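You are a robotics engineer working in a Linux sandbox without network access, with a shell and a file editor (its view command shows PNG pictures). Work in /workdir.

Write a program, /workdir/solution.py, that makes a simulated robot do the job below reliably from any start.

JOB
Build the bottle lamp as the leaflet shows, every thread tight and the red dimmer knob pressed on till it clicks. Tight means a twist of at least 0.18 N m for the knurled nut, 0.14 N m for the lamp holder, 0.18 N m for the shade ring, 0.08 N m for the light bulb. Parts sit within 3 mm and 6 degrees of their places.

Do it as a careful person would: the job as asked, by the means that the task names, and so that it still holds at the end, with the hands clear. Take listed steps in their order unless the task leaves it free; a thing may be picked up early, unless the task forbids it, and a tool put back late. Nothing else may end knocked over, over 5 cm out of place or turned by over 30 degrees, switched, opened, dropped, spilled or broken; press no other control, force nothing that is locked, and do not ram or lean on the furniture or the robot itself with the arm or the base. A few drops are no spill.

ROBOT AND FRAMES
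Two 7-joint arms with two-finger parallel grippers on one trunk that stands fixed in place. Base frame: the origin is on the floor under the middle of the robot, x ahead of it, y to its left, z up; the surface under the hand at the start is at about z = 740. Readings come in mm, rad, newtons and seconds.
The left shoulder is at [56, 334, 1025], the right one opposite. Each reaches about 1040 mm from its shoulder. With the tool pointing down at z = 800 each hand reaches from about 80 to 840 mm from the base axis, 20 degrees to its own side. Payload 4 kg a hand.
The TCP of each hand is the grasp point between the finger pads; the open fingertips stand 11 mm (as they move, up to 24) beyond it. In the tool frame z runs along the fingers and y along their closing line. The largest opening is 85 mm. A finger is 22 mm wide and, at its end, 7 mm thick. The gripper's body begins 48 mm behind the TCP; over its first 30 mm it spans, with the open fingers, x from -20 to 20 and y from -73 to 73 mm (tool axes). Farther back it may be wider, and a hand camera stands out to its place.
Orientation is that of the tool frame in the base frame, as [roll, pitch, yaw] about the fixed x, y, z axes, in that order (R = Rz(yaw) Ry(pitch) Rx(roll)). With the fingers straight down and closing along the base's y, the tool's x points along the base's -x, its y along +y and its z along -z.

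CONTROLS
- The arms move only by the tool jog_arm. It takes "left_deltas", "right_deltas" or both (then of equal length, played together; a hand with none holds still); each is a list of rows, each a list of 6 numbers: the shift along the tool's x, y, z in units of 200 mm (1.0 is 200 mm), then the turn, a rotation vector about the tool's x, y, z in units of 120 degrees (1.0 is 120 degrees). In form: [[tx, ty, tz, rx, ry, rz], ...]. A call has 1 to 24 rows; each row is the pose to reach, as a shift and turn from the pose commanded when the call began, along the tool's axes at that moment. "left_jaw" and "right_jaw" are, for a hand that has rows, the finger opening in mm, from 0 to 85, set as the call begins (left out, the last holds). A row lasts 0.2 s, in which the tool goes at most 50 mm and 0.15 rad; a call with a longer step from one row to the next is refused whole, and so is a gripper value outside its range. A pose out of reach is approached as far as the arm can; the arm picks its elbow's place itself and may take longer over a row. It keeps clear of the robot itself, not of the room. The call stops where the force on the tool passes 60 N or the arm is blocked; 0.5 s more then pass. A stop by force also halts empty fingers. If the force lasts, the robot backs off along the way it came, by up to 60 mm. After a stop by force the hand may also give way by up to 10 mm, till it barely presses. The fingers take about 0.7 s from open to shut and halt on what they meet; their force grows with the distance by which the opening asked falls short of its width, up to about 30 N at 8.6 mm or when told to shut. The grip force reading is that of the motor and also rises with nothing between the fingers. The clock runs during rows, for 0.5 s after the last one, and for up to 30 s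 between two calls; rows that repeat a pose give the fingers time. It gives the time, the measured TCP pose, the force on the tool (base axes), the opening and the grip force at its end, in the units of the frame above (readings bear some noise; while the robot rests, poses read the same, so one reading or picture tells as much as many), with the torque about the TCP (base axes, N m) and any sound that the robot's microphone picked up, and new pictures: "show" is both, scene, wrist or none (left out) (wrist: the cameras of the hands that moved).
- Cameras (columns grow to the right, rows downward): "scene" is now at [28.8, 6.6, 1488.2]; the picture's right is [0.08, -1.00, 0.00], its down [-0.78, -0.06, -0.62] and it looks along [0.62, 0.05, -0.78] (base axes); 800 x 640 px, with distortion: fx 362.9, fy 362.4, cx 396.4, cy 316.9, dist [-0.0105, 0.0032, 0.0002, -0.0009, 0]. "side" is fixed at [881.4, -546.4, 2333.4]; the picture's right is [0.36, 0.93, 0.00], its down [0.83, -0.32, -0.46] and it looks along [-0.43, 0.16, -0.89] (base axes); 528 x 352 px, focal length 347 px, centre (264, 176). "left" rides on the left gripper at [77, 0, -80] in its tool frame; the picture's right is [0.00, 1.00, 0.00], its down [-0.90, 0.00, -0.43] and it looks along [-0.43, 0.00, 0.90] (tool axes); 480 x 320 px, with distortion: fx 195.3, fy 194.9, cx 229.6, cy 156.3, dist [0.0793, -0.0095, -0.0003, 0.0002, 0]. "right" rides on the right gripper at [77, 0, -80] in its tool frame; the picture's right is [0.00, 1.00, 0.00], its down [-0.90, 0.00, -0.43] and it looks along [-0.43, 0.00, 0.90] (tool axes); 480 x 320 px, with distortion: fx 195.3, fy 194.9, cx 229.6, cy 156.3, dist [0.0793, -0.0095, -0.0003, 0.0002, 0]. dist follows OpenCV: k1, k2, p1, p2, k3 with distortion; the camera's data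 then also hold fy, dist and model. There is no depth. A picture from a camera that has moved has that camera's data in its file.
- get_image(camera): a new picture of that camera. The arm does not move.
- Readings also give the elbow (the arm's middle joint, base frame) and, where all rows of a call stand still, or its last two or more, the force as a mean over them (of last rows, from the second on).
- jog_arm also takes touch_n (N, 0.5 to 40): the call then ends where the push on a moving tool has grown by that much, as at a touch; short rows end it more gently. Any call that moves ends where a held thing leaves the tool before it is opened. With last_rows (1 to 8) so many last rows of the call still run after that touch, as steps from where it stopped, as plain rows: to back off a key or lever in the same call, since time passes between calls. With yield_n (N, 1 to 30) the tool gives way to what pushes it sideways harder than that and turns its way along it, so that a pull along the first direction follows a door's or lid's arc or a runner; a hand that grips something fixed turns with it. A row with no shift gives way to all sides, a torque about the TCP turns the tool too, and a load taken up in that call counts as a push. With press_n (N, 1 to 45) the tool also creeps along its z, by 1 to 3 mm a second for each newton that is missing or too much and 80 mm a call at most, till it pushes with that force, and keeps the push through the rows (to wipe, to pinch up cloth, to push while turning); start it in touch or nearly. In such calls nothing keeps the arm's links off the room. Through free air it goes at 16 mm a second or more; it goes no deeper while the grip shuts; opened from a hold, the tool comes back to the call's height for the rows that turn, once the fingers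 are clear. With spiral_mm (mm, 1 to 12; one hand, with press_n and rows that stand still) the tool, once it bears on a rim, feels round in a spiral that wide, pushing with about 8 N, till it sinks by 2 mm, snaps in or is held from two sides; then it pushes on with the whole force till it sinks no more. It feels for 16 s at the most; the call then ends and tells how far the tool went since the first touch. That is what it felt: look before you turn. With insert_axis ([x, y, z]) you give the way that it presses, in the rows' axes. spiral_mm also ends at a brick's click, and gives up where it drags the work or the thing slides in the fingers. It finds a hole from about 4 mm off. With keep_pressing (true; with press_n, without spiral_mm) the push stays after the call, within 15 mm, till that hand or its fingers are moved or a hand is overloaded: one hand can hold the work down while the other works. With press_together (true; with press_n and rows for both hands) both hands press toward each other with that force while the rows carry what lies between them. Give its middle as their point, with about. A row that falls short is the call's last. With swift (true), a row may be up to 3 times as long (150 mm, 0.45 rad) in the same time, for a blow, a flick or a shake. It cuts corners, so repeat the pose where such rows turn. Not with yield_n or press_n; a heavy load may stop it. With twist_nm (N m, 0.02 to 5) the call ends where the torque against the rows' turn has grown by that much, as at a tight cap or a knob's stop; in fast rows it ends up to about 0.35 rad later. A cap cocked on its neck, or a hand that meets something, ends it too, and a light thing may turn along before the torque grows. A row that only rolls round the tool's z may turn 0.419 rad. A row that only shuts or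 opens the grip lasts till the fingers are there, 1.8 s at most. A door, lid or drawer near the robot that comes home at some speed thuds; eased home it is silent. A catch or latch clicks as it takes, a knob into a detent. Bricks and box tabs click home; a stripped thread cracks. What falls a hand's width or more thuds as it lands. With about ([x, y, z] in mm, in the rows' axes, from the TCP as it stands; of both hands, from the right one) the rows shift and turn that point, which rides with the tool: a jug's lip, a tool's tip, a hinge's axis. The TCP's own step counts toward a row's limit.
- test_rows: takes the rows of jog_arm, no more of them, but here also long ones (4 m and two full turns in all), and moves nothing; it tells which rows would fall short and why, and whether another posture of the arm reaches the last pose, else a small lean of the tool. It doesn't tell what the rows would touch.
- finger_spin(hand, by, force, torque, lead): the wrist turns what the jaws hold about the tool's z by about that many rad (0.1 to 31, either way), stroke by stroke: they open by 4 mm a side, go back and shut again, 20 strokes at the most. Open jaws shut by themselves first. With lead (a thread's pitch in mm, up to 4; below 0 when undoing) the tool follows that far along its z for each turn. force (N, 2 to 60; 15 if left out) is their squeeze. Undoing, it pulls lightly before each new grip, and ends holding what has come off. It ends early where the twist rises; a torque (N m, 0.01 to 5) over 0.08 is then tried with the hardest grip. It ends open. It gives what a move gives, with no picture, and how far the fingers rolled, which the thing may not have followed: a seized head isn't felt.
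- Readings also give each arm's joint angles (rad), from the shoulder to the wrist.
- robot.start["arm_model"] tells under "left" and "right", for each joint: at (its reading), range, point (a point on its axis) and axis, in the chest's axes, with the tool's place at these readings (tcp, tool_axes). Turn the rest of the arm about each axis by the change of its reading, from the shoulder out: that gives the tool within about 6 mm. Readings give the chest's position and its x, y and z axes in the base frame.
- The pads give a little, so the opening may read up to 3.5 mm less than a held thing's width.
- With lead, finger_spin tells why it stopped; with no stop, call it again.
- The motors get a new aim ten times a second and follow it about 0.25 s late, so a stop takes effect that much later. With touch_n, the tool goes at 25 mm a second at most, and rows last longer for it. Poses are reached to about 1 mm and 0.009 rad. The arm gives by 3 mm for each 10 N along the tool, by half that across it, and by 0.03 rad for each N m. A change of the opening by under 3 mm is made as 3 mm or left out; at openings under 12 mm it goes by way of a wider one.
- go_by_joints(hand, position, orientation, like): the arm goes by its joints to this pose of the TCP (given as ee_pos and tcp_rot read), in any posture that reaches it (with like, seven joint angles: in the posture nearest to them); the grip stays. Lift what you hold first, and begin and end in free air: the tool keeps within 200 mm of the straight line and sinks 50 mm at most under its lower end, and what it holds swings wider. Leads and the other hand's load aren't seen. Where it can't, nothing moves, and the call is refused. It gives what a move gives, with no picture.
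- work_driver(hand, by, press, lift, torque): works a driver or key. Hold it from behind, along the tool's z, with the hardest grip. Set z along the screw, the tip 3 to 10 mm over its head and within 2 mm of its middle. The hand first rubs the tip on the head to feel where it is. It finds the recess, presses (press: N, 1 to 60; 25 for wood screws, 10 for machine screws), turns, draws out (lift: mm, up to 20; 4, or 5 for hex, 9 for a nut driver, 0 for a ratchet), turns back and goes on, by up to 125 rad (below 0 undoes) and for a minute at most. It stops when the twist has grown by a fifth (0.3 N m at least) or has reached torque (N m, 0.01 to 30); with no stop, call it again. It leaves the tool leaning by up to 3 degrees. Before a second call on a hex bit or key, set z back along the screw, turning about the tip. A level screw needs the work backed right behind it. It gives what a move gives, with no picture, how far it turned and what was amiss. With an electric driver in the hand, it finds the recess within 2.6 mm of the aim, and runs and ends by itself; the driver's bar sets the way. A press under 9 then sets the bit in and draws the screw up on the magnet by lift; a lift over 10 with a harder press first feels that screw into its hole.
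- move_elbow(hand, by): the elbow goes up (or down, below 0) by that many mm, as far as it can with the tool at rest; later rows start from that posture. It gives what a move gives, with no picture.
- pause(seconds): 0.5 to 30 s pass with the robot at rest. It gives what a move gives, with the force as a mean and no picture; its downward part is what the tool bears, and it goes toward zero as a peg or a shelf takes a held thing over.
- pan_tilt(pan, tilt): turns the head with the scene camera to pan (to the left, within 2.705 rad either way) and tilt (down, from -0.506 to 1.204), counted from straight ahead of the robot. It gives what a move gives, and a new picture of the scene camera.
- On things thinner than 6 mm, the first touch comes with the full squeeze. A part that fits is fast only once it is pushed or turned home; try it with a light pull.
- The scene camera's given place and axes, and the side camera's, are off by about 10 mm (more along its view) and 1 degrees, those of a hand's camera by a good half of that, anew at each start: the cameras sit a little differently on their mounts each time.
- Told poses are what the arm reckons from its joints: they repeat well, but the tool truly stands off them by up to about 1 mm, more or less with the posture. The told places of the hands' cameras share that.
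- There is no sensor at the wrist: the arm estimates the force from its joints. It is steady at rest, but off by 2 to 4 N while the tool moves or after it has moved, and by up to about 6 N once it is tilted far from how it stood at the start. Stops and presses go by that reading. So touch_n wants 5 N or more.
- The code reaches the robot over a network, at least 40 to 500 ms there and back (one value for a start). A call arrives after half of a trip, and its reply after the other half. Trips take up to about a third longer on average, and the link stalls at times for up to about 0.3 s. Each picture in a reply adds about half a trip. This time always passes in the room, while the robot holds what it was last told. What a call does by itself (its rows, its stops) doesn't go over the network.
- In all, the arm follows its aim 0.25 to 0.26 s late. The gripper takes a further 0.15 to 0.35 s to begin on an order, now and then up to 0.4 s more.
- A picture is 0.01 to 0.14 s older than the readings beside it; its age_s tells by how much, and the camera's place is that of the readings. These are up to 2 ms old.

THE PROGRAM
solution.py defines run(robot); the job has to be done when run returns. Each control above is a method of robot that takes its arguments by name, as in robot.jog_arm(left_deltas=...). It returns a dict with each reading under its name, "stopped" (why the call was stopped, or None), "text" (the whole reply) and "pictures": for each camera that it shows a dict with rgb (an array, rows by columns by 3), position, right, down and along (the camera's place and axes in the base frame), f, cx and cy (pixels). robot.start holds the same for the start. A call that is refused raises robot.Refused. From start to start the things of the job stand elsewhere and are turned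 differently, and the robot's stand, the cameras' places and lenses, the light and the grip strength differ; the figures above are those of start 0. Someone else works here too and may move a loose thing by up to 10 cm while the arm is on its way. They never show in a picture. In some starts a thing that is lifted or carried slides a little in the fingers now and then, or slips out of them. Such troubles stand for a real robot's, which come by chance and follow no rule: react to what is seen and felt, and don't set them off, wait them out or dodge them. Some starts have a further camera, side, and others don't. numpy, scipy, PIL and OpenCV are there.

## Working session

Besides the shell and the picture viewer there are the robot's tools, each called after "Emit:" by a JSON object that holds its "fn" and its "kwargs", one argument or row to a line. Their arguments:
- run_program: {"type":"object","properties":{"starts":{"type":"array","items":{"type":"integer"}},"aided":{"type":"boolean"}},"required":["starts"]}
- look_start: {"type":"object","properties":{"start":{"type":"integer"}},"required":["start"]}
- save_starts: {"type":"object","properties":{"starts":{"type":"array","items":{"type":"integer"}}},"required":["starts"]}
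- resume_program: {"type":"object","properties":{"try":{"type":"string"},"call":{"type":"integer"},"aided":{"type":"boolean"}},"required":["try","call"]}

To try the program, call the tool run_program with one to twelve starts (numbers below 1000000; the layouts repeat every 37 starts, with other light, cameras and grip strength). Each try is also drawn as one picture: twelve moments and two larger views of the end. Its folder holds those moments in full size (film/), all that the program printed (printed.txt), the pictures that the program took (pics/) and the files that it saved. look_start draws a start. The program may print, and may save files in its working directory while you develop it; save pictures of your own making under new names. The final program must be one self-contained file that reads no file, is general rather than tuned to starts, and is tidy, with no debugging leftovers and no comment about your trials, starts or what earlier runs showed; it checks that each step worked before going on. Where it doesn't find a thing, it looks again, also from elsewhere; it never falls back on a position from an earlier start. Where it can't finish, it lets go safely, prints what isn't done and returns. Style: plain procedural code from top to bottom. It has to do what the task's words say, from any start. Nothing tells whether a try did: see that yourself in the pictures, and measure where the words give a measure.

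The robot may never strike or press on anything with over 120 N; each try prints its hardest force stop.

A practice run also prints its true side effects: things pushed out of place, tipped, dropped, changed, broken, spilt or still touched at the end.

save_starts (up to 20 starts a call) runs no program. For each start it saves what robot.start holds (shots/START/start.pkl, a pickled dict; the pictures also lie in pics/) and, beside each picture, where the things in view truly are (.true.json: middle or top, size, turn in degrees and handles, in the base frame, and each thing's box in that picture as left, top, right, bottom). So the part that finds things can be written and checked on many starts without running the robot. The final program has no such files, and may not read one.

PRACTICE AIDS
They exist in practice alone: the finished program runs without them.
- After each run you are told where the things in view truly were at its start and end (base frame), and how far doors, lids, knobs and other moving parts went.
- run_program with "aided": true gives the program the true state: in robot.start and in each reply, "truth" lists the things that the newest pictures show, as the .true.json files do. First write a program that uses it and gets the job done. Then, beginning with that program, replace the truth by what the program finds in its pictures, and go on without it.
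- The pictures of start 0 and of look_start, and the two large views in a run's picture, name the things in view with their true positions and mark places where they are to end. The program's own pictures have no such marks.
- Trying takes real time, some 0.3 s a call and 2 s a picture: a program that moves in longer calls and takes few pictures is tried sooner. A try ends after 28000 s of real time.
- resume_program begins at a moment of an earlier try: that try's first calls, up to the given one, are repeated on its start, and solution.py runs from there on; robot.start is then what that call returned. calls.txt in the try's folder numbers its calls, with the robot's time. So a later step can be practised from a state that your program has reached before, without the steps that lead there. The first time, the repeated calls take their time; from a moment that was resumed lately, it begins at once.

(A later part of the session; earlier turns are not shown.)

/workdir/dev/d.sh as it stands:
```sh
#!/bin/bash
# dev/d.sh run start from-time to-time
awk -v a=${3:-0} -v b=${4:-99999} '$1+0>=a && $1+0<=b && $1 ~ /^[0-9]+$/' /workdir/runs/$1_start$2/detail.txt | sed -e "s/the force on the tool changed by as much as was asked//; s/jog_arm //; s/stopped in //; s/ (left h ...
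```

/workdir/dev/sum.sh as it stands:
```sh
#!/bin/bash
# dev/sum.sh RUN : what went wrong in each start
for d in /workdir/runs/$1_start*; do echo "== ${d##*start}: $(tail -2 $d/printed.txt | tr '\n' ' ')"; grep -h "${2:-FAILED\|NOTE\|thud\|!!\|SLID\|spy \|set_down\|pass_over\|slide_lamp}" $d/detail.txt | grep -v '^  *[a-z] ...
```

Emit:
{"fn": "run_program", "kwargs": {
  "starts": [15,17,28,33,6,14,19,25,26,30,12,20],
  "aided": true
}}

```text
start 15: the program ran to its end; ended at 1239 s after 389 calls; force stops 0; side effects: none; picture: runs/021_start15/film.png
truly, at the start (base frame, mm): lamp foot middle [599.0, 136.0, 863.0], turned -30.0 degrees; brass foot cup middle [558.0, 530.0, 755.0], turned -114.0 degrees; drilled bottle middle [722.0, 484.0, 809.0], turned 168.0 degrees; twine collar middle [711.0, 289.0, 756.0], turned 30.0 degrees; brass neck cap middle [663.0, 348.0, 755.0], turned 104.0 degrees; yellow wooden bead middle [483.0, 379.0, 760.0], turned -72.0 degrees; white spacer middle [531.0, 437.0, 754.0], turned 123.0 degrees; green wooden bead middle [597.0, 460.0, 758.0], turned -45.0 degrees; shade carrier middle [535.0, -271.0, 755.0], turned -73.0 degrees; lamp shade middle [721.0, -292.0, 807.0], turned -167.0 degrees; knurled nut middle [658.0, 487.0, 754.0], turned 77.0 degrees; lamp holder middle [494.0, -94.0, 768.0], turned 132.0 degrees; shade ring middle [732.0, -114.0, 755.0], turned -1.0 degrees; light bulb middle [797.0, -64.0, 763.0], turned 49.0 degrees; dimmer knob middle [562.0, -4.0, 757.0], turned -161.0 degrees; lamp project board middle [622.0, 122.0, 752.0], turned -90.0 degrees
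truly, at the end (base frame, mm): lamp foot middle [599.0, 136.0, 863.0], turned -30.0 degrees; brass foot cup middle [599.0, 137.0, 783.0], turned -131.0 degrees; drilled bottle middle [599.0, 136.0, 842.0], turned 121.0 degrees; twine collar middle [600.0, 137.0, 881.0], turned 151.0 degrees; brass neck cap middle [599.0, 136.0, 900.0], turned 42.0 degrees; yellow wooden bead middle [599.0, 136.0, 918.0], turned -59.0 degrees; shade carrier middle [599.0, 136.0, 999.0], turned 55.0 degrees; lamp shade middle [600.0, 137.0, 1053.0], turned -121.0 degrees; lamp holder middle [599.0, 136.0, 996.0], turned 163.0 degrees; light bulb middle [599.0, 136.0, 1037.0], turned 168.0 degrees; dimmer knob middle [573.0, 91.0, 785.0], turned 168.0 degrees
1239 The lamp is built.
1239 robot time 1239, cpu 73

start 17: the program ran to its end; ended at 1181 s after 443 calls; force stops 0; side effects: none; picture: runs/021_start17/film.png
truly, at the start (base frame, mm): lamp foot middle [458.0, -33.0, 863.0], turned -69.0 degrees; brass foot cup middle [602.0, 148.0, 755.0], turned -116.0 degrees; drilled bottle middle [602.0, 306.0, 809.0], turned 104.0 degrees; twine collar middle [364.0, 187.0, 756.0], turned 63.0 degrees; brass neck cap middle [567.0, 229.0, 755.0], turned -83.0 degrees; yellow wooden bead middle [461.0, 376.0, 760.0], turned 159.0 degrees; white spacer middle [471.0, 146.0, 754.0], turned 45.0 degrees; green wooden bead middle [409.0, 131.0, 758.0], turned 83.0 degrees; shade carrier middle [387.0, -331.0, 755.0], turned -106.0 degrees; lamp shade middle [602.0, -381.0, 807.0], turned -94.0 degrees; knurled nut middle [394.0, 360.0, 754.0], turned 170.0 degrees; lamp holder middle [411.0, -168.0, 775.0], turned -89.0 degrees; shade ring middle [355.0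, -181.0, 755.0], turned 86.0 degrees; light bulb middle [687.0, -58.0, 763.0], turned 15.0 degrees; dimmer knob middle [620.0, -95.0, 757.0], turned -93.0 degrees; lamp project board middle [519.0, -17.0, 752.0], turned -89.0 degrees
truly, at the end (base frame, mm): lamp foot middle [458.0, -33.0, 863.0], turned -69.0 degrees; brass foot cup middle [458.0, -33.0, 783.0], turned -126.0 degrees; drilled bottle middle [458.0, -34.0, 842.0], turned 156.0 degrees; twine collar middle [458.0, -35.0, 881.0], turned -173.0 degrees; brass neck cap middle [567.0, 229.0, 755.0], turned -83.0 degrees; yellow wooden bead middle [461.0, 376.0, 760.0], turned 159.0 degrees; white spacer middle [471.0, 146.0, 754.0], turned 45.0 degrees; green wooden bead middle [409.0, 131.0, 758.0], turned 83.0 degrees; shade carrier middle [387.0, -331.0, 755.0], turned -106.0 degrees; lamp shade middle [602.0, -381.0, 807.0], turned -94.0 degrees; knurled nut middle [394.0, 360.0, 754.0], turned 170.0 degrees; lamp holder middle [411.0, -168.0, 775.0], turned -89.0 degrees; shade ring middle [355.0, -181.0, 755.0], turned 86.0 degrees; light bulb middle [687.0, -56.0, 763.0], turned 27.0 degrees; dimmer knob middle [410.0, -52.0, 785.0], turned -74.0 degrees; painted t-shirt middle [690.0, 557.0, 772.0], its own corners (two of the hem, then the upper outer ends) [[611.0, 552.0, 741.0], [683.0, 561.0, 741.0], [739.0, 458.0, 741.0], [635.0, 633.0, 741.0]], the middle of its top edge [774.0, 534.0, 745.0], 21% lying open
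375 collar: it does not sit right on the lamp
495 collar: it is nowhere to be seen
619 collar: it is nowhere to be seen
731 collar: it is nowhere to be seen
837 collar: it is nowhere to be seen
958 collar: it is nowhere to be seen
1069 collar: it is nowhere to be seen
1176 collar: it is nowhere to be seen
1181 Not done: collar, cap, yellow bead, spacer, green bead, nut, holder, carrier, ring, bulb, shade
1181 robot time 1181, cpu 110

start 28: the program ran to its end; ended at 1488 s after 451 calls; force stops 0; side effects: none; picture: runs/021_start28/film.png
truly, at the start (base frame, mm): lamp foot middle [598.0, -58.0, 863.0], turned 95.0 degrees; brass foot cup middle [526.0, 85.0, 755.0], turned -90.0 degrees; drilled bottle middle [618.0, 181.0, 809.0], turned 137.0 degrees; twine collar middle [576.0, 321.0, 756.0], turned -33.0 degrees; brass neck cap middle [387.0, 107.0, 755.0], turned 173.0 degrees; yellow wooden bead middle [514.0, 334.0, 760.0], turned 5.0 degrees; white spacer middle [365.0, 255.0, 754.0], turned -1.0 degrees; green wooden bead middle [401.0, 317.0, 758.0], turned 0.0 degrees; shade carrier middle [447.0, -414.0, 755.0], turned -80.0 degrees; lamp shade middle [604.0, -429.0, 807.0], turned -7.0 degrees; knurled nut middle [611.0, 81.0, 754.0], turned 1.0 degrees; lamp holder middle [340.0, -248.0, 765.0], turned -171.0 degrees; shade ring middle [368.0, -129.0, 755.0], turned 176.0 degrees; light bulb middle [689.0, -248.0, 763.0], turned -21.0 degrees; dimmer knob middle [584.0, -204.0, 757.0], turned 116.0 degrees; lamp project board middle [525.0, -75.0, 752.0], turned -90.0 degrees
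truly, at the end (base frame, mm): lamp foot middle [599.0, -58.0, 863.0], turned 94.0 degrees; brass foot cup middle [599.0, -59.0, 783.0], turned -103.0 degrees; drilled bottle middle [600.0, -58.0, 842.0], turned 19.0 degrees; twine collar middle [600.0, -58.0, 881.0], turned -131.0 degrees; brass neck cap middle [599.0, -58.0, 900.0], turned 26.0 degrees; yellow wooden bead middle [599.0, -57.0, 918.0], turned -99.0 degrees; shade carrier middle [600.0, -58.0, 999.0], turned 180.0 degrees; lamp shade middle [600.0, -58.0, 1053.0], turned -85.0 degrees; lamp holder middle [599.0, -58.0, 996.0], turned 69.0 degrees; shade ring middle [599.0, -58.0, 1007.0], turned 65.0 degrees; light bulb middle [599.0, -58.0, 1037.0], turned 151.0 degrees; dimmer knob middle [651.0, -54.0, 785.0], turned 33.0 degrees; painted t-shirt middle [690.0, 506.0, 772.0], its own corners (two of the hem, then the upper outer ends) [[611.0, 502.0, 741.0], [683.0, 510.0, 741.0], [739.0, 408.0, 741.0], [635.0, 583.0, 741.0]], the middle of its top edge [774.0, 484.0, 745.0], 21% lying open
106 table: 'shaft'
257 knob: it has not clicked home
1488 The lamp is built.
1488 robot time 1488, cpu 85

start 33: the program ran to its end; ended at 1361 s after 414 calls; force stops 0; side effects: none; picture: runs/021_start33/film.png
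truly, at the start (base frame, mm): lamp foot middle [675.0, 85.0, 863.0], turned 156.0 degrees; brass foot cup middle [462.0, 466.0, 755.0], turned 65.0 degrees; drilled bottle middle [663.0, 337.0, 809.0], turned 42.0 degrees; twine collar middle [654.0, 443.0, 756.0], turned -115.0 degrees; brass neck cap middle [564.0, 357.0, 755.0], turned -64.0 degrees; yellow wooden bead middle [515.0, 243.0, 760.0], turned -90.0 degrees; white spacer middle [474.0, 341.0, 754.0], turned -124.0 degrees; green wooden bead middle [430.0, 357.0, 758.0], turned 176.0 degrees; shade carrier middle [512.0, -314.0, 755.0], turned -43.0 degrees; lamp shade middle [720.0, -324.0, 805.0], turned 80.0 degrees; knurled nut middle [552.0, 441.0, 754.0], turned 176.0 degrees; lamp holder middle [410.0, -167.0, 768.0], turned 63.0 degrees; shade ring middle [397.0, 74.0, 753.0], turned -131.0 degrees; light bulb middle [495.0, -27.0, 765.0], turned 59.0 degrees; dimmer knob middle [698.0, -43.0, 757.0], turned 16.0 degrees; lamp project board middle [572.0, 72.0, 752.0], turned -90.0 degrees
truly, at the end (base frame, mm): lamp foot middle [557.0, 107.0, 863.0], turned 75.0 degrees; brass foot cup middle [557.0, 108.0, 783.0], turned 177.0 degrees; drilled bottle middle [558.0, 107.0, 842.0], turned 92.0 degrees; twine collar middle [558.0, 107.0, 881.0], turned -178.0 degrees; brass neck cap middle [558.0, 107.0, 900.0], turned -168.0 degrees; yellow wooden bead middle [558.0, 107.0, 918.0], turned -134.0 degrees; shade carrier middle [557.0, 108.0, 999.0], turned -13.0 degrees; lamp shade middle [557.0, 107.0, 1053.0], turned 167.0 degrees; lamp holder middle [557.0, 107.0, 996.0], turned -98.0 degrees; light bulb middle [557.0, 107.0, 1037.0], turned 102.0 degrees
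219 cup: it found no way there; nothing moved
1361 The lamp is built.
1361 robot time 1361, cpu 73

start 6: the program ran to its end; ended at 1556 s after 503 calls; force stops 0; side effects: none; picture: runs/021_start6/film.png
truly, at the start (base frame, mm): lamp foot middle [557.0, 86.0, 863.0], turned -76.0 degrees; brass foot cup middle [610.0, 242.0, 755.0], turned 76.0 degrees; drilled bottle middle [714.0, 389.0, 809.0], turned 64.0 degrees; twine collar middle [473.0, 380.0, 756.0], turned 146.0 degrees; brass neck cap middle [587.0, 322.0, 755.0], turned 18.0 degrees; yellow wooden bead middle [484.0, 236.0, 760.0], turned -17.0 degrees; white spacer middle [638.0, 434.0, 754.0], turned 79.0 degrees; green wooden bead middle [719.0, 213.0, 758.0], turned -33.0 degrees; shade carrier middle [485.0, -296.0, 755.0], turned 112.0 degrees; lamp shade middle [771.0, -265.0, 807.0], turned -141.0 degrees; knurled nut middle [530.0, 433.0, 754.0], turned -129.0 degrees; lamp holder middle [479.0, -126.0, 768.0], turned -97.0 degrees; shade ring middle [801.0, -49.0, 752.0], turned -109.0 degrees; light bulb middle [714.0, 0.0, 765.0], turned 105.0 degrees; dimmer knob middle [582.0, -35.0, 757.0], turned -174.0 degrees; lamp project board middle [622.0, 72.0, 752.0], turned -90.0 degrees
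truly, at the end (base frame, mm): lamp foot middle [559.0, 87.0, 863.0], turned -76.0 degrees; brass foot cup middle [559.0, 87.0, 783.0], turned 61.0 degrees; drilled bottle middle [559.0, 87.0, 842.0], turned -11.0 degrees; twine collar middle [559.0, 87.0, 881.0], turned -101.0 degrees; brass neck cap middle [559.0, 87.0, 900.0], turned -13.0 degrees; yellow wooden bead middle [559.0, 87.0, 918.0], turned -139.0 degrees; shade carrier middle [558.0, 87.0, 999.0], turned -170.0 degrees; lamp shade middle [559.0, 88.0, 1053.0], turned -75.0 degrees; lamp holder middle [559.0, 87.0, 996.0], turned -179.0 degrees; shade ring middle [559.0, 87.0, 1007.0], turned 174.0 degrees; light bulb middle [559.0, 87.0, 1037.0], turned -112.0 degrees; dimmer knob middle [508.0, 75.0, 785.0], turned 156.0 degrees
157 knob: it has not clicked home
190 knob: it has not clicked home
223 knob: it has not clicked home
588 nut: it found no way there; nothing moved
1063 ring: it cannot be made out in the fingers
1427 shade: it is no longer where it was
1469 shade: it does not sit right on the lamp
1518 shade: the lamp is not where it was
1556 The lamp is built.
1556 robot time 1556, cpu 97

start 14: the program ran to its end; ended at 1413 s after 413 calls; force stops 0; side effects: none; picture: runs/021_start14/film.png
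truly, at the start (base frame, mm): lamp foot middle [557.0, 8.0, 863.0], turned 85.0 degrees; brass foot cup middle [539.0, 184.0, 755.0], turned -172.0 degrees; drilled bottle middle [606.0, 278.0, 809.0], turned 151.0 degrees; twine collar middle [608.0, 416.0, 756.0], turned -171.0 degrees; brass neck cap middle [665.0, 391.0, 755.0], turned 121.0 degrees; yellow wooden bead middle [527.0, 299.0, 760.0], turned -131.0 degrees; white spacer middle [615.0, 341.0, 754.0], turned 97.0 degrees; green wooden bead middle [517.0, 384.0, 758.0], turned -93.0 degrees; shade carrier middle [449.0, -305.0, 755.0], turned 126.0 degrees; lamp shade middle [733.0, -369.0, 805.0], turned 36.0 degrees; knurled nut middle [432.0, 335.0, 754.0], turned 101.0 degrees; lamp holder middle [411.0, -33.0, 768.0], turned 94.0 degrees; shade ring middle [732.0, -184.0, 755.0], turned 60.0 degrees; light bulb middle [577.0, -121.0, 771.0], turned -53.0 degrees; dimmer knob middle [714.0, 73.0, 757.0], turned -28.0 degrees; lamp project board middle [572.0, 22.0, 752.0], turned -90.0 degrees
truly, at the end (base frame, mm): lamp foot middle [556.0, 8.0, 863.0], turned 84.0 degrees; brass foot cup middle [557.0, 8.0, 783.0], turned 157.0 degrees; drilled bottle middle [556.0, 8.0, 842.0], turned 131.0 degrees; twine collar middle [556.0, 8.0, 881.0], turned 101.0 degrees; brass neck cap middle [556.0, 8.0, 900.0], turned -136.0 degrees; yellow wooden bead middle [556.0, 8.0, 918.0], turned -48.0 degrees; white spacer middle [556.0, 8.0, 934.0], turned 30.0 degrees; green wooden bead middle [556.0, 8.0, 948.0], turned 55.0 degrees; shade carrier middle [557.0, 9.0, 999.0], turned -7.0 degrees; lamp shade middle [557.0, 8.0, 1053.0], turned 82.0 degrees; knurled nut middle [556.0, 8.0, 962.0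], turned 164.0 degrees; lamp holder middle [556.0, 8.0, 996.0], turned 63.0 degrees; shade ring middle [556.0, 8.0, 1007.0], turned 108.0 degrees; light bulb middle [556.0, 8.0, 1037.0], turned -91.0 degrees; dimmer knob middle [608.0, 3.0, 785.0], turned 88.0 degrees
446 spacer: it is no longer where it was
707 nut: it is not screwed home yet
767 nut: it is not screwed home yet
1413 The lamp is built.
1413 robot time 1413, cpu 97

start 19: the program ran to its end; ended at 1346 s after 400 calls; force stops 0; side effects: none; picture: runs/021_start19/film.png
truly, at the start (base frame, mm): lamp foot middle [538.0, 72.0, 863.0], turned 57.0 degrees; brass foot cup middle [593.0, 493.0, 755.0], turned -17.0 degrees; drilled bottle middle [658.0, 324.0, 809.0], turned -42.0 degrees; twine collar middle [480.0, 461.0, 756.0], turned 126.0 degrees; brass neck cap middle [416.0, 259.0, 755.0], turned -147.0 degrees; yellow wooden bead middle [427.0, 357.0, 760.0], turned -126.0 degrees; white spacer middle [529.0, 344.0, 754.0], turned 103.0 degrees; green wooden bead middle [492.0, 395.0, 758.0], turned 46.0 degrees; shade carrier middle [481.0, -254.0, 755.0], turned -160.0 degrees; lamp shade middle [662.0, -298.0, 807.0], turned -16.0 degrees; knurled nut middle [622.0, 248.0, 754.0], turned -62.0 degrees; lamp holder middle [391.0, -58.0, 761.0], turned -125.0 degrees; shade ring middle [398.0, 109.0, 754.0], turned -68.0 degrees; light bulb middle [509.0, -99.0, 771.0], turned -126.0 degrees; dimmer knob middle [727.0, -6.0, 757.0], turned 55.0 degrees; lamp project board middle [572.0, 72.0, 752.0], turned -90.0 degrees
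truly, at the end (base frame, mm): lamp foot middle [538.0, 72.0, 863.0], turned 57.0 degrees; brass foot cup middle [538.0, 72.0, 783.0], turned -63.0 degrees; drilled bottle middle [538.0, 72.0, 842.0], turned -180.0 degrees; twine collar middle [538.0, 72.0, 881.0], turned 21.0 degrees; brass neck cap middle [538.0, 72.0, 900.0], turned 135.0 degrees; yellow wooden bead middle [538.0, 72.0, 918.0], turned 110.0 degrees; shade carrier middle [538.0, 72.0, 999.0], turned -36.0 degrees; lamp shade middle [539.0, 72.0, 1053.0], turned 59.0 degrees; lamp holder middle [538.0, 72.0, 996.0], turned -111.0 degrees; light bulb middle [538.0, 72.0, 1037.0], turned -146.0 degrees; dimmer knob middle [582.0, 44.0, 785.0], turned 106.0 degrees
105 table: 'shaft'
418 yellow bead: the right hand does not get to its pose
1304 shade: it is no longer where it was
1346 The lamp is built.
1346 robot time 1346, cpu 88

start 25: the program ran to its end; ended at 1301 s after 392 calls; force stops 0; side effects: none; picture: runs/021_start25/film.png
truly, at the start (base frame, mm): lamp foot middle [610.0, 105.0, 863.0], turned -74.0 degrees; brass foot cup middle [572.0, 282.0, 755.0], turned -90.0 degrees; drilled bottle middle [664.0, 478.0, 809.0], turned 148.0 degrees; twine collar middle [481.0, 317.0, 756.0], turned 131.0 degrees; brass neck cap middle [615.0, 363.0, 755.0], turned -92.0 degrees; yellow wooden bead middle [495.0, 440.0, 760.0], turned -56.0 degrees; white spacer middle [421.0, 403.0, 754.0], turned 135.0 degrees; green wooden bead middle [530.0, 522.0, 758.0], turned -164.0 degrees; shade carrier middle [456.0, -280.0, 755.0], turned -47.0 degrees; lamp shade middle [644.0, -292.0, 807.0], turned 94.0 degrees; knurled nut middle [584.0, 483.0, 754.0],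 turned 160.0 degrees; lamp holder middle [805.0, 57.0, 759.0], turned -179.0 degrees; shade ring middle [696.0, -144.0, 755.0], turned 156.0 degrees; light bulb middle [640.0, -23.0, 765.0], turned -20.0 degrees; dimmer knob middle [694.0, -48.0, 757.0], turned -23.0 degrees; lamp project board middle [572.0, 122.0, 752.0], turned -90.0 degrees
truly, at the end (base frame, mm): lamp foot middle [610.0, 106.0, 863.0], turned -75.0 degrees; brass foot cup middle [610.0, 107.0, 783.0], turned -105.0 degrees; drilled bottle middle [611.0, 106.0, 842.0], turned 71.0 degrees; twine collar middle [611.0, 107.0, 881.0], turned -127.0 degrees; brass neck cap middle [611.0, 106.0, 900.0], turned 39.0 degrees; yellow wooden bead middle [611.0, 106.0, 918.0], turned 174.0 degrees; white spacer middle [611.0, 106.0, 934.0], turned 148.0 degrees; shade carrier middle [611.0, 106.0, 999.0], turned -78.0 degrees; lamp shade middle [612.0, 106.0, 1053.0], turned 104.0 degrees; lamp holder middle [610.0, 106.0, 996.0], turned -80.0 degrees; light bulb middle [610.0, 106.0, 1037.0], turned 92.0 degrees; dimmer knob middle [560.0, 92.0, 785.0], turned 79.0 degrees
1301 The lamp is built.
1301 robot time 1301, cpu 66

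start 26: the program ran to its end; ended at 1353 s after 390 calls; force stops 0; side effects: none; picture: runs/021_start26/film.png
truly, at the start (base frame, mm): lamp foot middle [558.0, 92.0, 863.0], turned 4.0 degrees; brass foot cup middle [693.0, 368.0, 755.0], turned 90.0 degrees; drilled bottle middle [693.0, 283.0, 809.0], turned -150.0 degrees; twine collar middle [576.0, 437.0, 756.0], turned 69.0 degrees; brass neck cap middle [713.0, 503.0, 755.0], turned 111.0 degrees; yellow wooden bead middle [564.0, 309.0, 760.0], turned 60.0 degrees; white spacer middle [526.0, 397.0, 754.0], turned -168.0 degrees; green wooden bead middle [475.0, 467.0, 758.0], turned -71.0 degrees; shade carrier middle [582.0, -155.0, 755.0], turned 20.0 degrees; lamp shade middle [745.0, -289.0, 805.0], turned -178.0 degrees; knurled nut middle [485.0, 335.0, 754.0], turned -142.0 degrees; lamp holder middle [739.0, -68.0, 768.0], turned 15.0 degrees; shade ring middle [802.0, -12.0, 752.0], turned 4.0 degrees; light bulb middle [647.0, -3.0, 765.0], turned 79.0 degrees; dimmer knob middle [757.0, 83.0, 757.0], turned -50.0 degrees; lamp project board middle [622.0, 122.0, 752.0], turned -90.0 degrees
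truly, at the end (base frame, mm): lamp foot middle [558.0, 92.0, 863.0], turned 3.0 degrees; brass foot cup middle [557.0, 93.0, 783.0], turned 49.0 degrees; drilled bottle middle [559.0, 92.0, 842.0], turned -161.0 degrees; twine collar middle [559.0, 92.0, 881.0], turned -161.0 degrees; brass neck cap middle [558.0, 93.0, 900.0], turned 130.0 degrees; yellow wooden bead middle [558.0, 93.0, 918.0], turned 21.0 degrees; shade carrier middle [558.0, 92.0, 999.0], turned 1.0 degrees; lamp shade middle [558.0, 91.0, 1053.0], turned -84.0 degrees; lamp holder middle [558.0, 92.0, 996.0], turned -45.0 degrees; light bulb middle [558.0, 92.0, 1037.0], turned 170.0 degrees; dimmer knob middle [561.0, 40.0, 785.0], turned -37.0 degrees
347 cap: the left hand was stopped on its way
1352 The lamp is built.
1352 robot time 1352, cpu 71

start 30: the program ran to its end; ended at 1267 s after 405 calls; force stops 0; side effects: none; picture: runs/021_start30/film.png
truly, at the start (base frame, mm): lamp foot middle [357.0, 33.0, 863.0], turned 11.0 degrees; brass foot cup middle [391.0, 202.0, 755.0], turned 1.0 degrees; drilled bottle middle [522.0, 182.0, 809.0], turned -90.0 degrees; twine collar middle [517.0, 415.0, 756.0], turned -95.0 degrees; brass neck cap middle [265.0, 200.0, 755.0], turned -70.0 degrees; yellow wooden bead middle [409.0, 313.0, 760.0], turned 65.0 degrees; white spacer middle [272.0, 252.0, 754.0], turned -61.0 degrees; green wooden bead middle [476.0, 342.0, 758.0], turned 144.0 degrees; shade carrier middle [308.0, -348.0, 755.0], turned -177.0 degrees; lamp shade middle [501.0, -322.0, 807.0], turned -173.0 degrees; knurled nut middle [344.0, 407.0, 754.0], turned 31.0 degrees; lamp holder middle [236.0, -148.0, 763.0], turned -152.0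 degrees; shade ring middle [324.0, -188.0, 755.0], turned -6.0 degrees; light bulb middle [519.0, -54.0, 765.0], turned 120.0 degrees; dimmer knob middle [572.0, -157.0, 757.0], turned 46.0 degrees; lamp leaflet middle [770.0, 150.0, 873.0], turned -74.0 degrees
truly, at the end (base frame, mm): lamp foot middle [357.0, 33.0, 863.0], turned 10.0 degrees; brass foot cup middle [357.0, 32.0, 783.0], turned 21.0 degrees; drilled bottle middle [356.0, 32.0, 842.0], turned -93.0 degrees; twine collar middle [356.0, 31.0, 881.0], turned 24.0 degrees; brass neck cap middle [356.0, 33.0, 900.0], turned -89.0 degrees; shade carrier middle [356.0, 32.0, 999.0], turned 97.0 degrees; lamp shade middle [357.0, 33.0, 1053.0], turned -77.0 degrees; lamp holder middle [357.0, 33.0, 996.0], turned 48.0 degrees; light bulb middle [357.0, 33.0, 1037.0], turned 139.0 degrees; dimmer knob middle [366.0, -18.0, 785.0], turned 176.0 degrees; painted t-shirt middle [590.0, 607.0, 772.0], its own corners (two of the hem, then the upper outer ends) [[511.0, 602.0, 741.0], [583.0, 611.0, 741.0], [639.0, 508.0, 741.0], [535.0, 683.0, 741.0]], the middle of its top edge [674.0, 584.0, 745.0], 21% lying open; checked tea towel middle [611.0, -561.0, 761.0], its own corners [[739.0, -549.0, 742.0], [618.0, -489.0, 742.0], [557.0, -621.0, 741.0], [598.0, -622.0, 742.0]], 17% lying open
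102 table: 'shaft'
685 nut: it is not screwed home yet
1267 The lamp is built.
1267 robot time 1267, cpu 70

start 12: the program ran to its end; ended at 1402 s after 389 calls; force stops 0; side effects: none; picture: runs/021_start12/film.png
truly, at the start (base frame, mm): lamp foot middle [605.0, 83.0, 863.0], turned -42.0 degrees; brass foot cup middle [521.0, 272.0, 755.0], turned -67.0 degrees; drilled bottle middle [622.0, 232.0, 809.0], turned -90.0 degrees; twine collar middle [353.0, 372.0, 756.0], turned 161.0 degrees; brass neck cap middle [614.0, 414.0, 755.0], turned -98.0 degrees; yellow wooden bead middle [417.0, 278.0, 760.0], turned -116.0 degrees; white spacer middle [486.0, 355.0, 754.0], turned 106.0 degrees; green wooden bead middle [476.0, 461.0, 758.0], turned -33.0 degrees; shade carrier middle [383.0, -263.0, 755.0], turned -91.0 degrees; lamp shade middle [666.0, -327.0, 805.0], turned 44.0 degrees; knurled nut middle [567.0, 494.0, 754.0], turned 180.0 degrees; lamp holder middle [434.0, -129.0, 768.0], turned 76.0 degrees; shade ring middle [425.0, -6.0, 755.0], turned 177.0 degrees; light bulb middle [492.0, -78.0, 783.0], turned -90.0 degrees; dimmer knob middle [540.0, -81.0, 757.0], turned 160.0 degrees; lamp project board middle [522.0, 72.0, 752.0], turned -90.0 degrees
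truly, at the end (base frame, mm): lamp foot middle [607.0, 84.0, 863.0], turned -42.0 degrees; brass foot cup middle [607.0, 83.0, 783.0], turned -64.0 degrees; drilled bottle middle [606.0, 84.0, 842.0], turned -101.0 degrees; twine collar middle [606.0, 85.0, 881.0], turned 147.0 degrees; brass neck cap middle [606.0, 84.0, 900.0], turned 176.0 degrees; yellow wooden bead middle [607.0, 84.0, 918.0], turned 170.0 degrees; shade carrier middle [606.0, 83.0, 999.0], turned -41.0 degrees; lamp shade middle [607.0, 84.0, 1053.0], turned 139.0 degrees; lamp holder middle [607.0, 84.0, 996.0], turned -70.0 degrees; light bulb middle [607.0, 84.0, 1037.0], turned -172.0 degrees; dimmer knob middle [572.0, 45.0, 785.0], turned -15.0 degrees
1402 The lamp is built.
1402 robot time 1402, cpu 73

start 20: the program ran to its end; ended at 1339 s after 401 calls; force stops 0; side effects: none; picture: runs/021_start20/film.png
truly, at the start (base frame, mm): lamp foot middle [468.0, 50.0, 863.0], turned -50.0 degrees; brass foot cup middle [570.0, 339.0, 755.0], turned 23.0 degrees; drilled bottle middle [554.0, 212.0, 809.0], turned 54.0 degrees; twine collar middle [323.0, 357.0, 756.0], turned -16.0 degrees; brass neck cap middle [449.0, 300.0, 755.0], turned -30.0 degrees; yellow wooden bead middle [385.0, 382.0, 760.0], turned -135.0 degrees; white spacer middle [451.0, 443.0, 754.0], turned 135.0 degrees; green wooden bead middle [445.0, 222.0, 758.0], turned -38.0 degrees; shade carrier middle [363.0, -316.0, 755.0], turned 139.0 degrees; lamp shade middle [563.0, -340.0, 807.0], turned 68.0 degrees; knurled nut middle [312.0, 268.0, 754.0], turned -93.0 degrees; lamp holder middle [313.0, -43.0, 767.0], turned 174.0 degrees; shade ring middle [591.0, -171.0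, 755.0], turned 48.0 degrees; light bulb middle [496.0, -138.0, 765.0], turned -127.0 degrees; dimmer knob middle [609.0, -24.0, 757.0], turned 156.0 degrees; lamp project board middle [472.0, 29.0, 752.0], turned -90.0 degrees
truly, at the end (base frame, mm): lamp foot middle [467.0, 51.0, 863.0], turned -50.0 degrees; brass foot cup middle [468.0, 51.0, 783.0], turned -175.0 degrees; drilled bottle middle [468.0, 52.0, 842.0], turned 19.0 degrees; twine collar middle [467.0, 52.0, 881.0], turned -104.0 degrees; brass neck cap middle [468.0, 51.0, 900.0], turned -160.0 degrees; yellow wooden bead middle [468.0, 51.0, 918.0], turned 174.0 degrees; shade carrier middle [468.0, 51.0, 999.0], turned -139.0 degrees; lamp shade middle [468.0, 52.0, 1053.0], turned 131.0 degrees; lamp holder middle [467.0, 51.0, 996.0], turned 86.0 degrees; shade ring middle [467.0, 51.0, 1007.0], turned -23.0 degrees; light bulb middle [467.0, 51.0, 1037.0], turned 126.0 degrees; dimmer knob middle [428.0, 17.0, 785.0], turned -165.0 degrees; painted t-shirt middle [640.0, 607.0, 772.0], its own corners (two of the hem, then the upper outer ends) [[561.0, 602.0, 741.0], [633.0, 611.0, 741.0], [689.0, 508.0, 741.0], [585.0, 683.0, 741.0]], the middle of its top edge [724.0, 584.0, 745.0], 21% lying open; checked tea towel middle [661.0, -561.0, 761.0], its own corners [[789.0, -549.0, 742.0], [668.0, -489.0, 742.0], [607.0, -621.0, 741.0], [648.0, -622.0, 742.0]], 17% lying open
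521 nut: it is no longer where it was
1339 The lamp is built.
1339 robot time 1339, cpu 79
```

```bash
cd /workdir; dev/sum.sh 021 'FAILED\|NOTE\|thud\|spy \|set_down\|pass_over\|slide_lamp' 16
```

```text
== 12: 1402 The lamp is built. 1402 robot time 1402, cpu 73 
 34 NOTE go_by_joints left None
 233 NOTE move_elbow right 171.66507014989247
 278 NOTE move_elbow right 218.34930285922883
 340 NOTE go_by_joints right None
 466 NOTE move_elbow left 154.3823329582474
 479 NOTE move_elbow left 162.08537289726996
 1005 NOTE go_by_joints left None
 1219 NOTE go_by_joints right None
 1401 follow NOTE short right [-2.3 0.1 3.3] [-0.223, 0.103, 0.314, 1.698, -0.026, 1.346, 0.536] 
== 14: 1413 The lamp is built. 1413 robot time 1413, cpu 97 
 33 NOTE go_by_joints left None
 208 NOTE move_elbow right 174.38250030278448
 219 follow NOTE short right [-0.5 1.2 4.2] [1.14, 1.08, 0.733, 0.777, -0.56, 0.923, -0.152] 
 225 NOTE go_by_joints right None
 389 NOTE go_by_joints left None
 439 NOTE go_by_joints right None
 446 FAILED spacer: it is no longer where it was ['fetch', 'pick']
 500 NOTE move_elbow left 203.3832057451384
 707 FAILED nut: it is not screwed home yet ['fit_part']
 767 FAILED nut: it is not screwed home yet ['fit_part']
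 1410 NOTE go_by_joints right None
== 15: 1239 The lamp is built. 1239 robot time 1239, cpu 73 
 32 NOTE go_by_joints left None
 139 NOTE move_elbow right 151.17894980295773
 385 NOTE move_elbow left 164.63078687033476
 859 follow NOTE short right [-0.9 3.4 2.4] [0.705, 0.675, -0.127, 0.894, 0.096, 1.229, -0.04] 
 1038 set_down right 
 1206 NOTE go_by_joints left None
== 17: 1181 Not done: collar, cap, yellow bead, spacer, green bead, nut, holder, carrier, ring, bulb, shade 1181 robot time 1181, cpu 110 
 34 NOTE go_by_joints left None
 243 NOTE move_elbow left 198.0381747874046
 306 NOTE go_by_joints left None
 375 FAILED collar: it does not sit right on the lamp ['fit_part']
 495 FAILED collar: it is nowhere to be seen ['fetch', 'locate', 'hunt']
 619 FAILED collar: it is nowhere to be seen ['fetch', 'locate', 'hunt']
 731 FAILED collar: it is nowhere to be seen ['fetch', 'locate', 'hunt']
 806 NOTE go_by_joints left None
 837 FAILED collar: it is nowhere to be seen ['fetch', 'locate', 'hunt']
 958 FAILED collar: it is nowhere to be seen ['fetch', 'locate', 'hunt']
 1069 FAILED collar: it is nowhere to be seen ['fetch', 'locate', 'hunt']
 1176 FAILED collar: it is nowhere to be seen ['fetch', 'locate', 'hunt']
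== 19: 1346 The lamp is built. 1346 robot time 1346, cpu 88 
 36 NOTE go_by_joints left None
 91 NOTE go_by_joints right None
 105 FAILED BUG KeyError('shaft') table: 'shaft' ['check_table', 'pick', 'seat_of']
 116 set_down left 
 211 NOTE move_elbow left 174.25379391436059
 402 follow NOTE short right [0.1 2.6 5.6] [0.764, 1.159, -0.468, 0.887, 0.049, 0.77, 0.836] 
 413 follow NOTE short right [-3.8 2.1 2.8] [0.773, 1.157, -0.454, 0.89, 0.038, 0.771, 0.838] 
 418 FAILED yellow bead: the right hand does not get to its pose ['fetch', 'pick', 'travel']
 512 NOTE move_elbow left 188.6304691346229
 1304 FAILED shade: it is no longer where it was ['fetch', 'pick']
== 20: 1339 The lamp is built. 1339 robot time 1339, cpu 79 
 31 NOTE go_by_joints left None
 274 NOTE go_by_joints right None
 521 FAILED nut: it is no longer where it was ['fetch', 'pick']
 785 NOTE go_by_joints right None
 1311 follow NOTE short right [-4.1 -0.9 0.9] [1.203, 0.396, 0.079, 0.981, 0.333, 1.375, -0.759] 
== 25: 1301 The lamp is built. 1301 robot time 1301, cpu 66 
 31 NOTE go_by_joints left None
 161 follow NOTE short right [ 0.6 -10.9 32. ] [1.391, 1.002, 0.326, 1.396, 0.874, 1.011, -1.876] 
 784 NOTE move_elbow right 204.05428324405193
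 1259 follow NOTE short left [ 1.3 -1.5 5.1] [0.791, 1.075, -0.398, 0.834, 0.944, 0.773, -0.951] 
== 26: 1352 The lamp is built. 1352 robot time 1352, cpu 71 
 32 NOTE go_by_joints left None
 115 NOTE go_by_joints right None
 347 FAILED cap: the left hand was stopped on its way ['fetch', 'locate', 'inspect', 'look_at', 'travel', 'follow']
 473 NOTE move_elbow left 199.67654099636002
 780 NOTE move_elbow right 197.67329958733626
 796 NOTE go_by_joints right None
== 28: 1488 The lamp is built. 1488 robot time 1488, cpu 85 
 32 NOTE go_by_joints left None
 106 FAILED BUG KeyError('shaft') table: 'shaft' ['check_table', 'pick', 'seat_of']
 114 set_down left 
 248 follow NOTE short left [ -4.3 -3. -12.2] [0.567, 1.025, 0.45, 0.703, -0.578, 1.464, -1.517] 
 257 FAILED knob: it has not clicked home ['fit_part']
 434 NOTE move_elbow left 187.06669001417913
 448 NOTE go_by_joints left None
 538 NOTE move_elbow left 172.6205715386252
 552 NOTE go_by_joints left None
 622 follow NOTE short right [-3.3 -0.4 2.3] [0.129, 0.428, -0.148, 1.531, -0.419, 0.88, 1.075] 
== 30: 1267 The lamp is built. 1267 robot time 1267, cpu 70 
 35 NOTE go_by_joints left None
 102 FAILED BUG KeyError('shaft') table: 'shaft' ['check_table', 'pick', 'seat_of']
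 110 set_down left 
 491 NOTE go_by_joints right None
 685 FAILED nut: it is not screwed home yet ['fit_part']
 881 NOTE go_by_joints left None
 1075 NOTE go_by_joints left None
 1264 NOTE go_by_joints right None
== 33: 1361 The lamp is built. 1361 robot time 1361, cpu 73 
 31 NOTE go_by_joints left None
 118 set_down left 
 219 FAILED BUG Refused('it found no way there; nothing moved') cup: it found no way there; nothing moved ['fetch', 'pick', 'travel', 'park', 'unwind'
 220 NOTE go_by_joints right None
 513 NOTE go_by_joints left None
 552 NOTE go_by_joints right None
 1000 NOTE go_by_joints left None
 1358 NOTE go_by_joints right None
== 6: 1556 The lamp is built. 1556 robot time 1556, cpu 97 
 33 NOTE go_by_joints left None
 157 FAILED knob: it has not clicked home ['fit_part']
 190 FAILED knob: it has not clicked home ['fit_part']
 223 FAILED knob: it has not clicked home ['fit_part']
 438 NOTE go_by_joints left None
 531 NOTE go_by_joints left None
 588 FAILED BUG Refused('it found no way there; nothing moved') nut: it found no way there; nothing moved ['fetch', 'pick', 'travel', 'park', 'unwind'
 589 NOTE go_by_joints right None
 1063 FAILED ring: it cannot be made out in the fingers ['line_up', 'see_hold', 'see_hold']
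 1074 set_down right 
 1427 FAILED shade: it is no longer where it was ['fetch', 'pick']
 1469 FAILED shade: it does not sit right on the lamp ['fit_part']
 1511 NOTE go_by_joints left None
 1518 FAILED shade: the lamp is not where it was ['see_on_lamp', 'see_lamp']
```

```bash
cd /workdir && dev/d.sh 021 17 335 400 | cut -c1-140
```

```text
 337 look #28 r [ 433. 9. 1020.] [-55. 30. -0.] 
 337 see_hold collar moved [-0.4 0.2 -0.3] 0.0 deg err [-1.1 -1. -0.4] tilt 0(0) | prior err [-0.6 -1.4 -0.5] tilt 0(0)
 337 see_lamp err [ 0.5 -2.6 0.5] tilt 0(0) !! 
 340 touch row 20 [456.9, -32.2, 928.1] F [0.5, 0.7, 2.6] w 37.2
 345 touch row 2 [457.2, -32.1, 928.4] F [1.0, 0.5, 2.3] w 37.2
 347 {'press_n': 8.0, 'spiral_mm': 4.0} row 4sank [' [-1.7, -0.7, -0.2]'] [454.9, -32.8, 900.4] F [1.4, 0.4, 1.9] w 37.2
 356 touch row 1 [454.9, -32.6, 900.3] F [0.8, 0.2, 1.4] w 37.2
 357 lower_part True underside 873.7 
 369 look #29 r [438. -36. 969.] [-180. -10. -0.] 
 369 see_lamp err [-2.6 -0.9 0.5] tilt 0(0) !! 
 369 see_on_lamp rise None collar none true [873.0, 889.0] 
 375 look #30 r [475. -34. 969.] [ 0. -10. -0.] 
 375 see_lamp err [ 0.3 -1.1 0.5] tilt 0(0) 
 375 see_on_lamp rise None collar none true [873.0, 889.0] 
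 375 FAILED collar: it does not sit right on the lamp ['fit_part']
 380 look #31 r [455. -14. 968.] [100. -10. -0.] 
 380 see_lamp err [-0.8 1.2 0.5] tilt 0(0) 
 380 see_on_lamp rise None collar score 0.21 err [-0.8 3.2 5. ] tilt 0(3) !! true [873.0, 889.0] 
 386 look #32 r [461. -52. 975.] [-80. -10. -0.] 
 386 inspect collar none 
 391 look #33 r [383. 31. 920.] [-40. 45. 0.] 
 400 look #34 r [ 439. -129. 920.] [80. 45. 0.] 
```

```bash
cd /workdir && ls && wc -l src/* && cat mk.sh && cat dev/sum.sh dev/d.sh dev/ed.py && ls runs | tail -30
```

```text
dev
mk.sh
pics
runs
shots
solution.py
src
src_bak1
src_bak2
src_bak3
start0
tmp
   116 src/a_base.py
   380 src/b_motion.py
   170 src/c_shapes.py
   286 src/d_vision.py
   116 src/e_calib.py
   262 src/f_find.py
   288 src/g_world.py
   225 src/h_plan.py
   368 src/i_steps.py
  2211 total
#!/bin/bash
# ./mk.sh            -> final program;   ./mk.sh dev/spy.py [more] -> with development additions
cat src/[a-z]_*.py "$@" > solution.py && python3 -c "compile(open('solution.py').read(),'solution.py','exec')"
#!/bin/bash
# dev/sum.sh RUN : what went wrong in each start
for d in /workdir/runs/$1_start*; do echo "== ${d##*start}: $(tail -2 $d/printed.txt | tr '\n' ' ')"; grep -h "${2:-FAILED\|NOTE\|thud\|!!\|SLID\|spy \|set_down\|pass_over\|slide_lamp}" $d/detail.txt | grep -v '^  *[a-z]' | sed "s/  */ /g; s/'fit_part', //; s/'put_on', //; s/, 'play', 'jog', 'call'//; s/score -1.00 //; s/the force on the tool changed by as much as was asked//" | cut -c1-150 | head -${3:-14}; done
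#!/bin/bash
# dev/d.sh run start from-time to-time
awk -v a=${3:-0} -v b=${4:-99999} '$1+0>=a && $1+0<=b && $1 ~ /^[0-9]+$/' /workdir/runs/$1_start$2/detail.txt | sed -e "s/the force on the tool changed by as much as was asked//; s/jog_arm //; s/stopped in //; s/ (left hand)://; s/ (right hand)://; s/{'touch_n': 6.0}/touch/; s/ it sank and bears again, or is held from two sides/sank/; s/the [a-z]* tool went since the first touch://; s/\[\] //; s/score -1.00 //; s/  */ /g; s/the twist at the wrist rose to the torque asked for/TWIST/" | cut -c1-200
import re,glob
def rep(old,new,count=1):
    hits=[f for f in glob.glob('/workdir/src/*.py') if old in open(f).read()]
    assert len(hits)==1,(len(hits),old[:70])
    s=open(hits[0]).read();assert count==0 or s.count(old)==count,(s.count(old),old[:70])
    open(hits[0],'w').write(s.replace(old,new))
def func(name,new):
    """replace a top-level function (new may hold several, or be empty)"""
    for f in glob.glob('/workdir/src/*.py'):
        s=open(f).read();m=re.search(r'^def %s\(.*?(?=^\S|\Z)'%re.escape(name),s,re.S|re.M)
        m=re.search(r'^def %s\([^\n]*\n(?:[ \t][^\n]*\n|\n)*'%re.escape(name),s,re.M)
        if m:
            last=m.end()==len(s);body=new.strip('\n')
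            open(f,'w').write((s[:m.start()]+(body+('\n' if last else '\n\n\n') if body else '')+s[m.end():]).rstrip('\n')+'\n');return
    raise KeyError(name)
019_start3
019_start33
019_start4
019_start6
019_start7
019_start8
020_start1
020_start10
020_start15
020_start17
020_start22
020_start28
020_start3
020_start33
020_start4
020_start6
020_start7
020_start8
021_start12
021_start14
021_start15
021_start17
021_start19
021_start20
021_start25
021_start26
021_start28
021_start30
021_start33
021_start6
```

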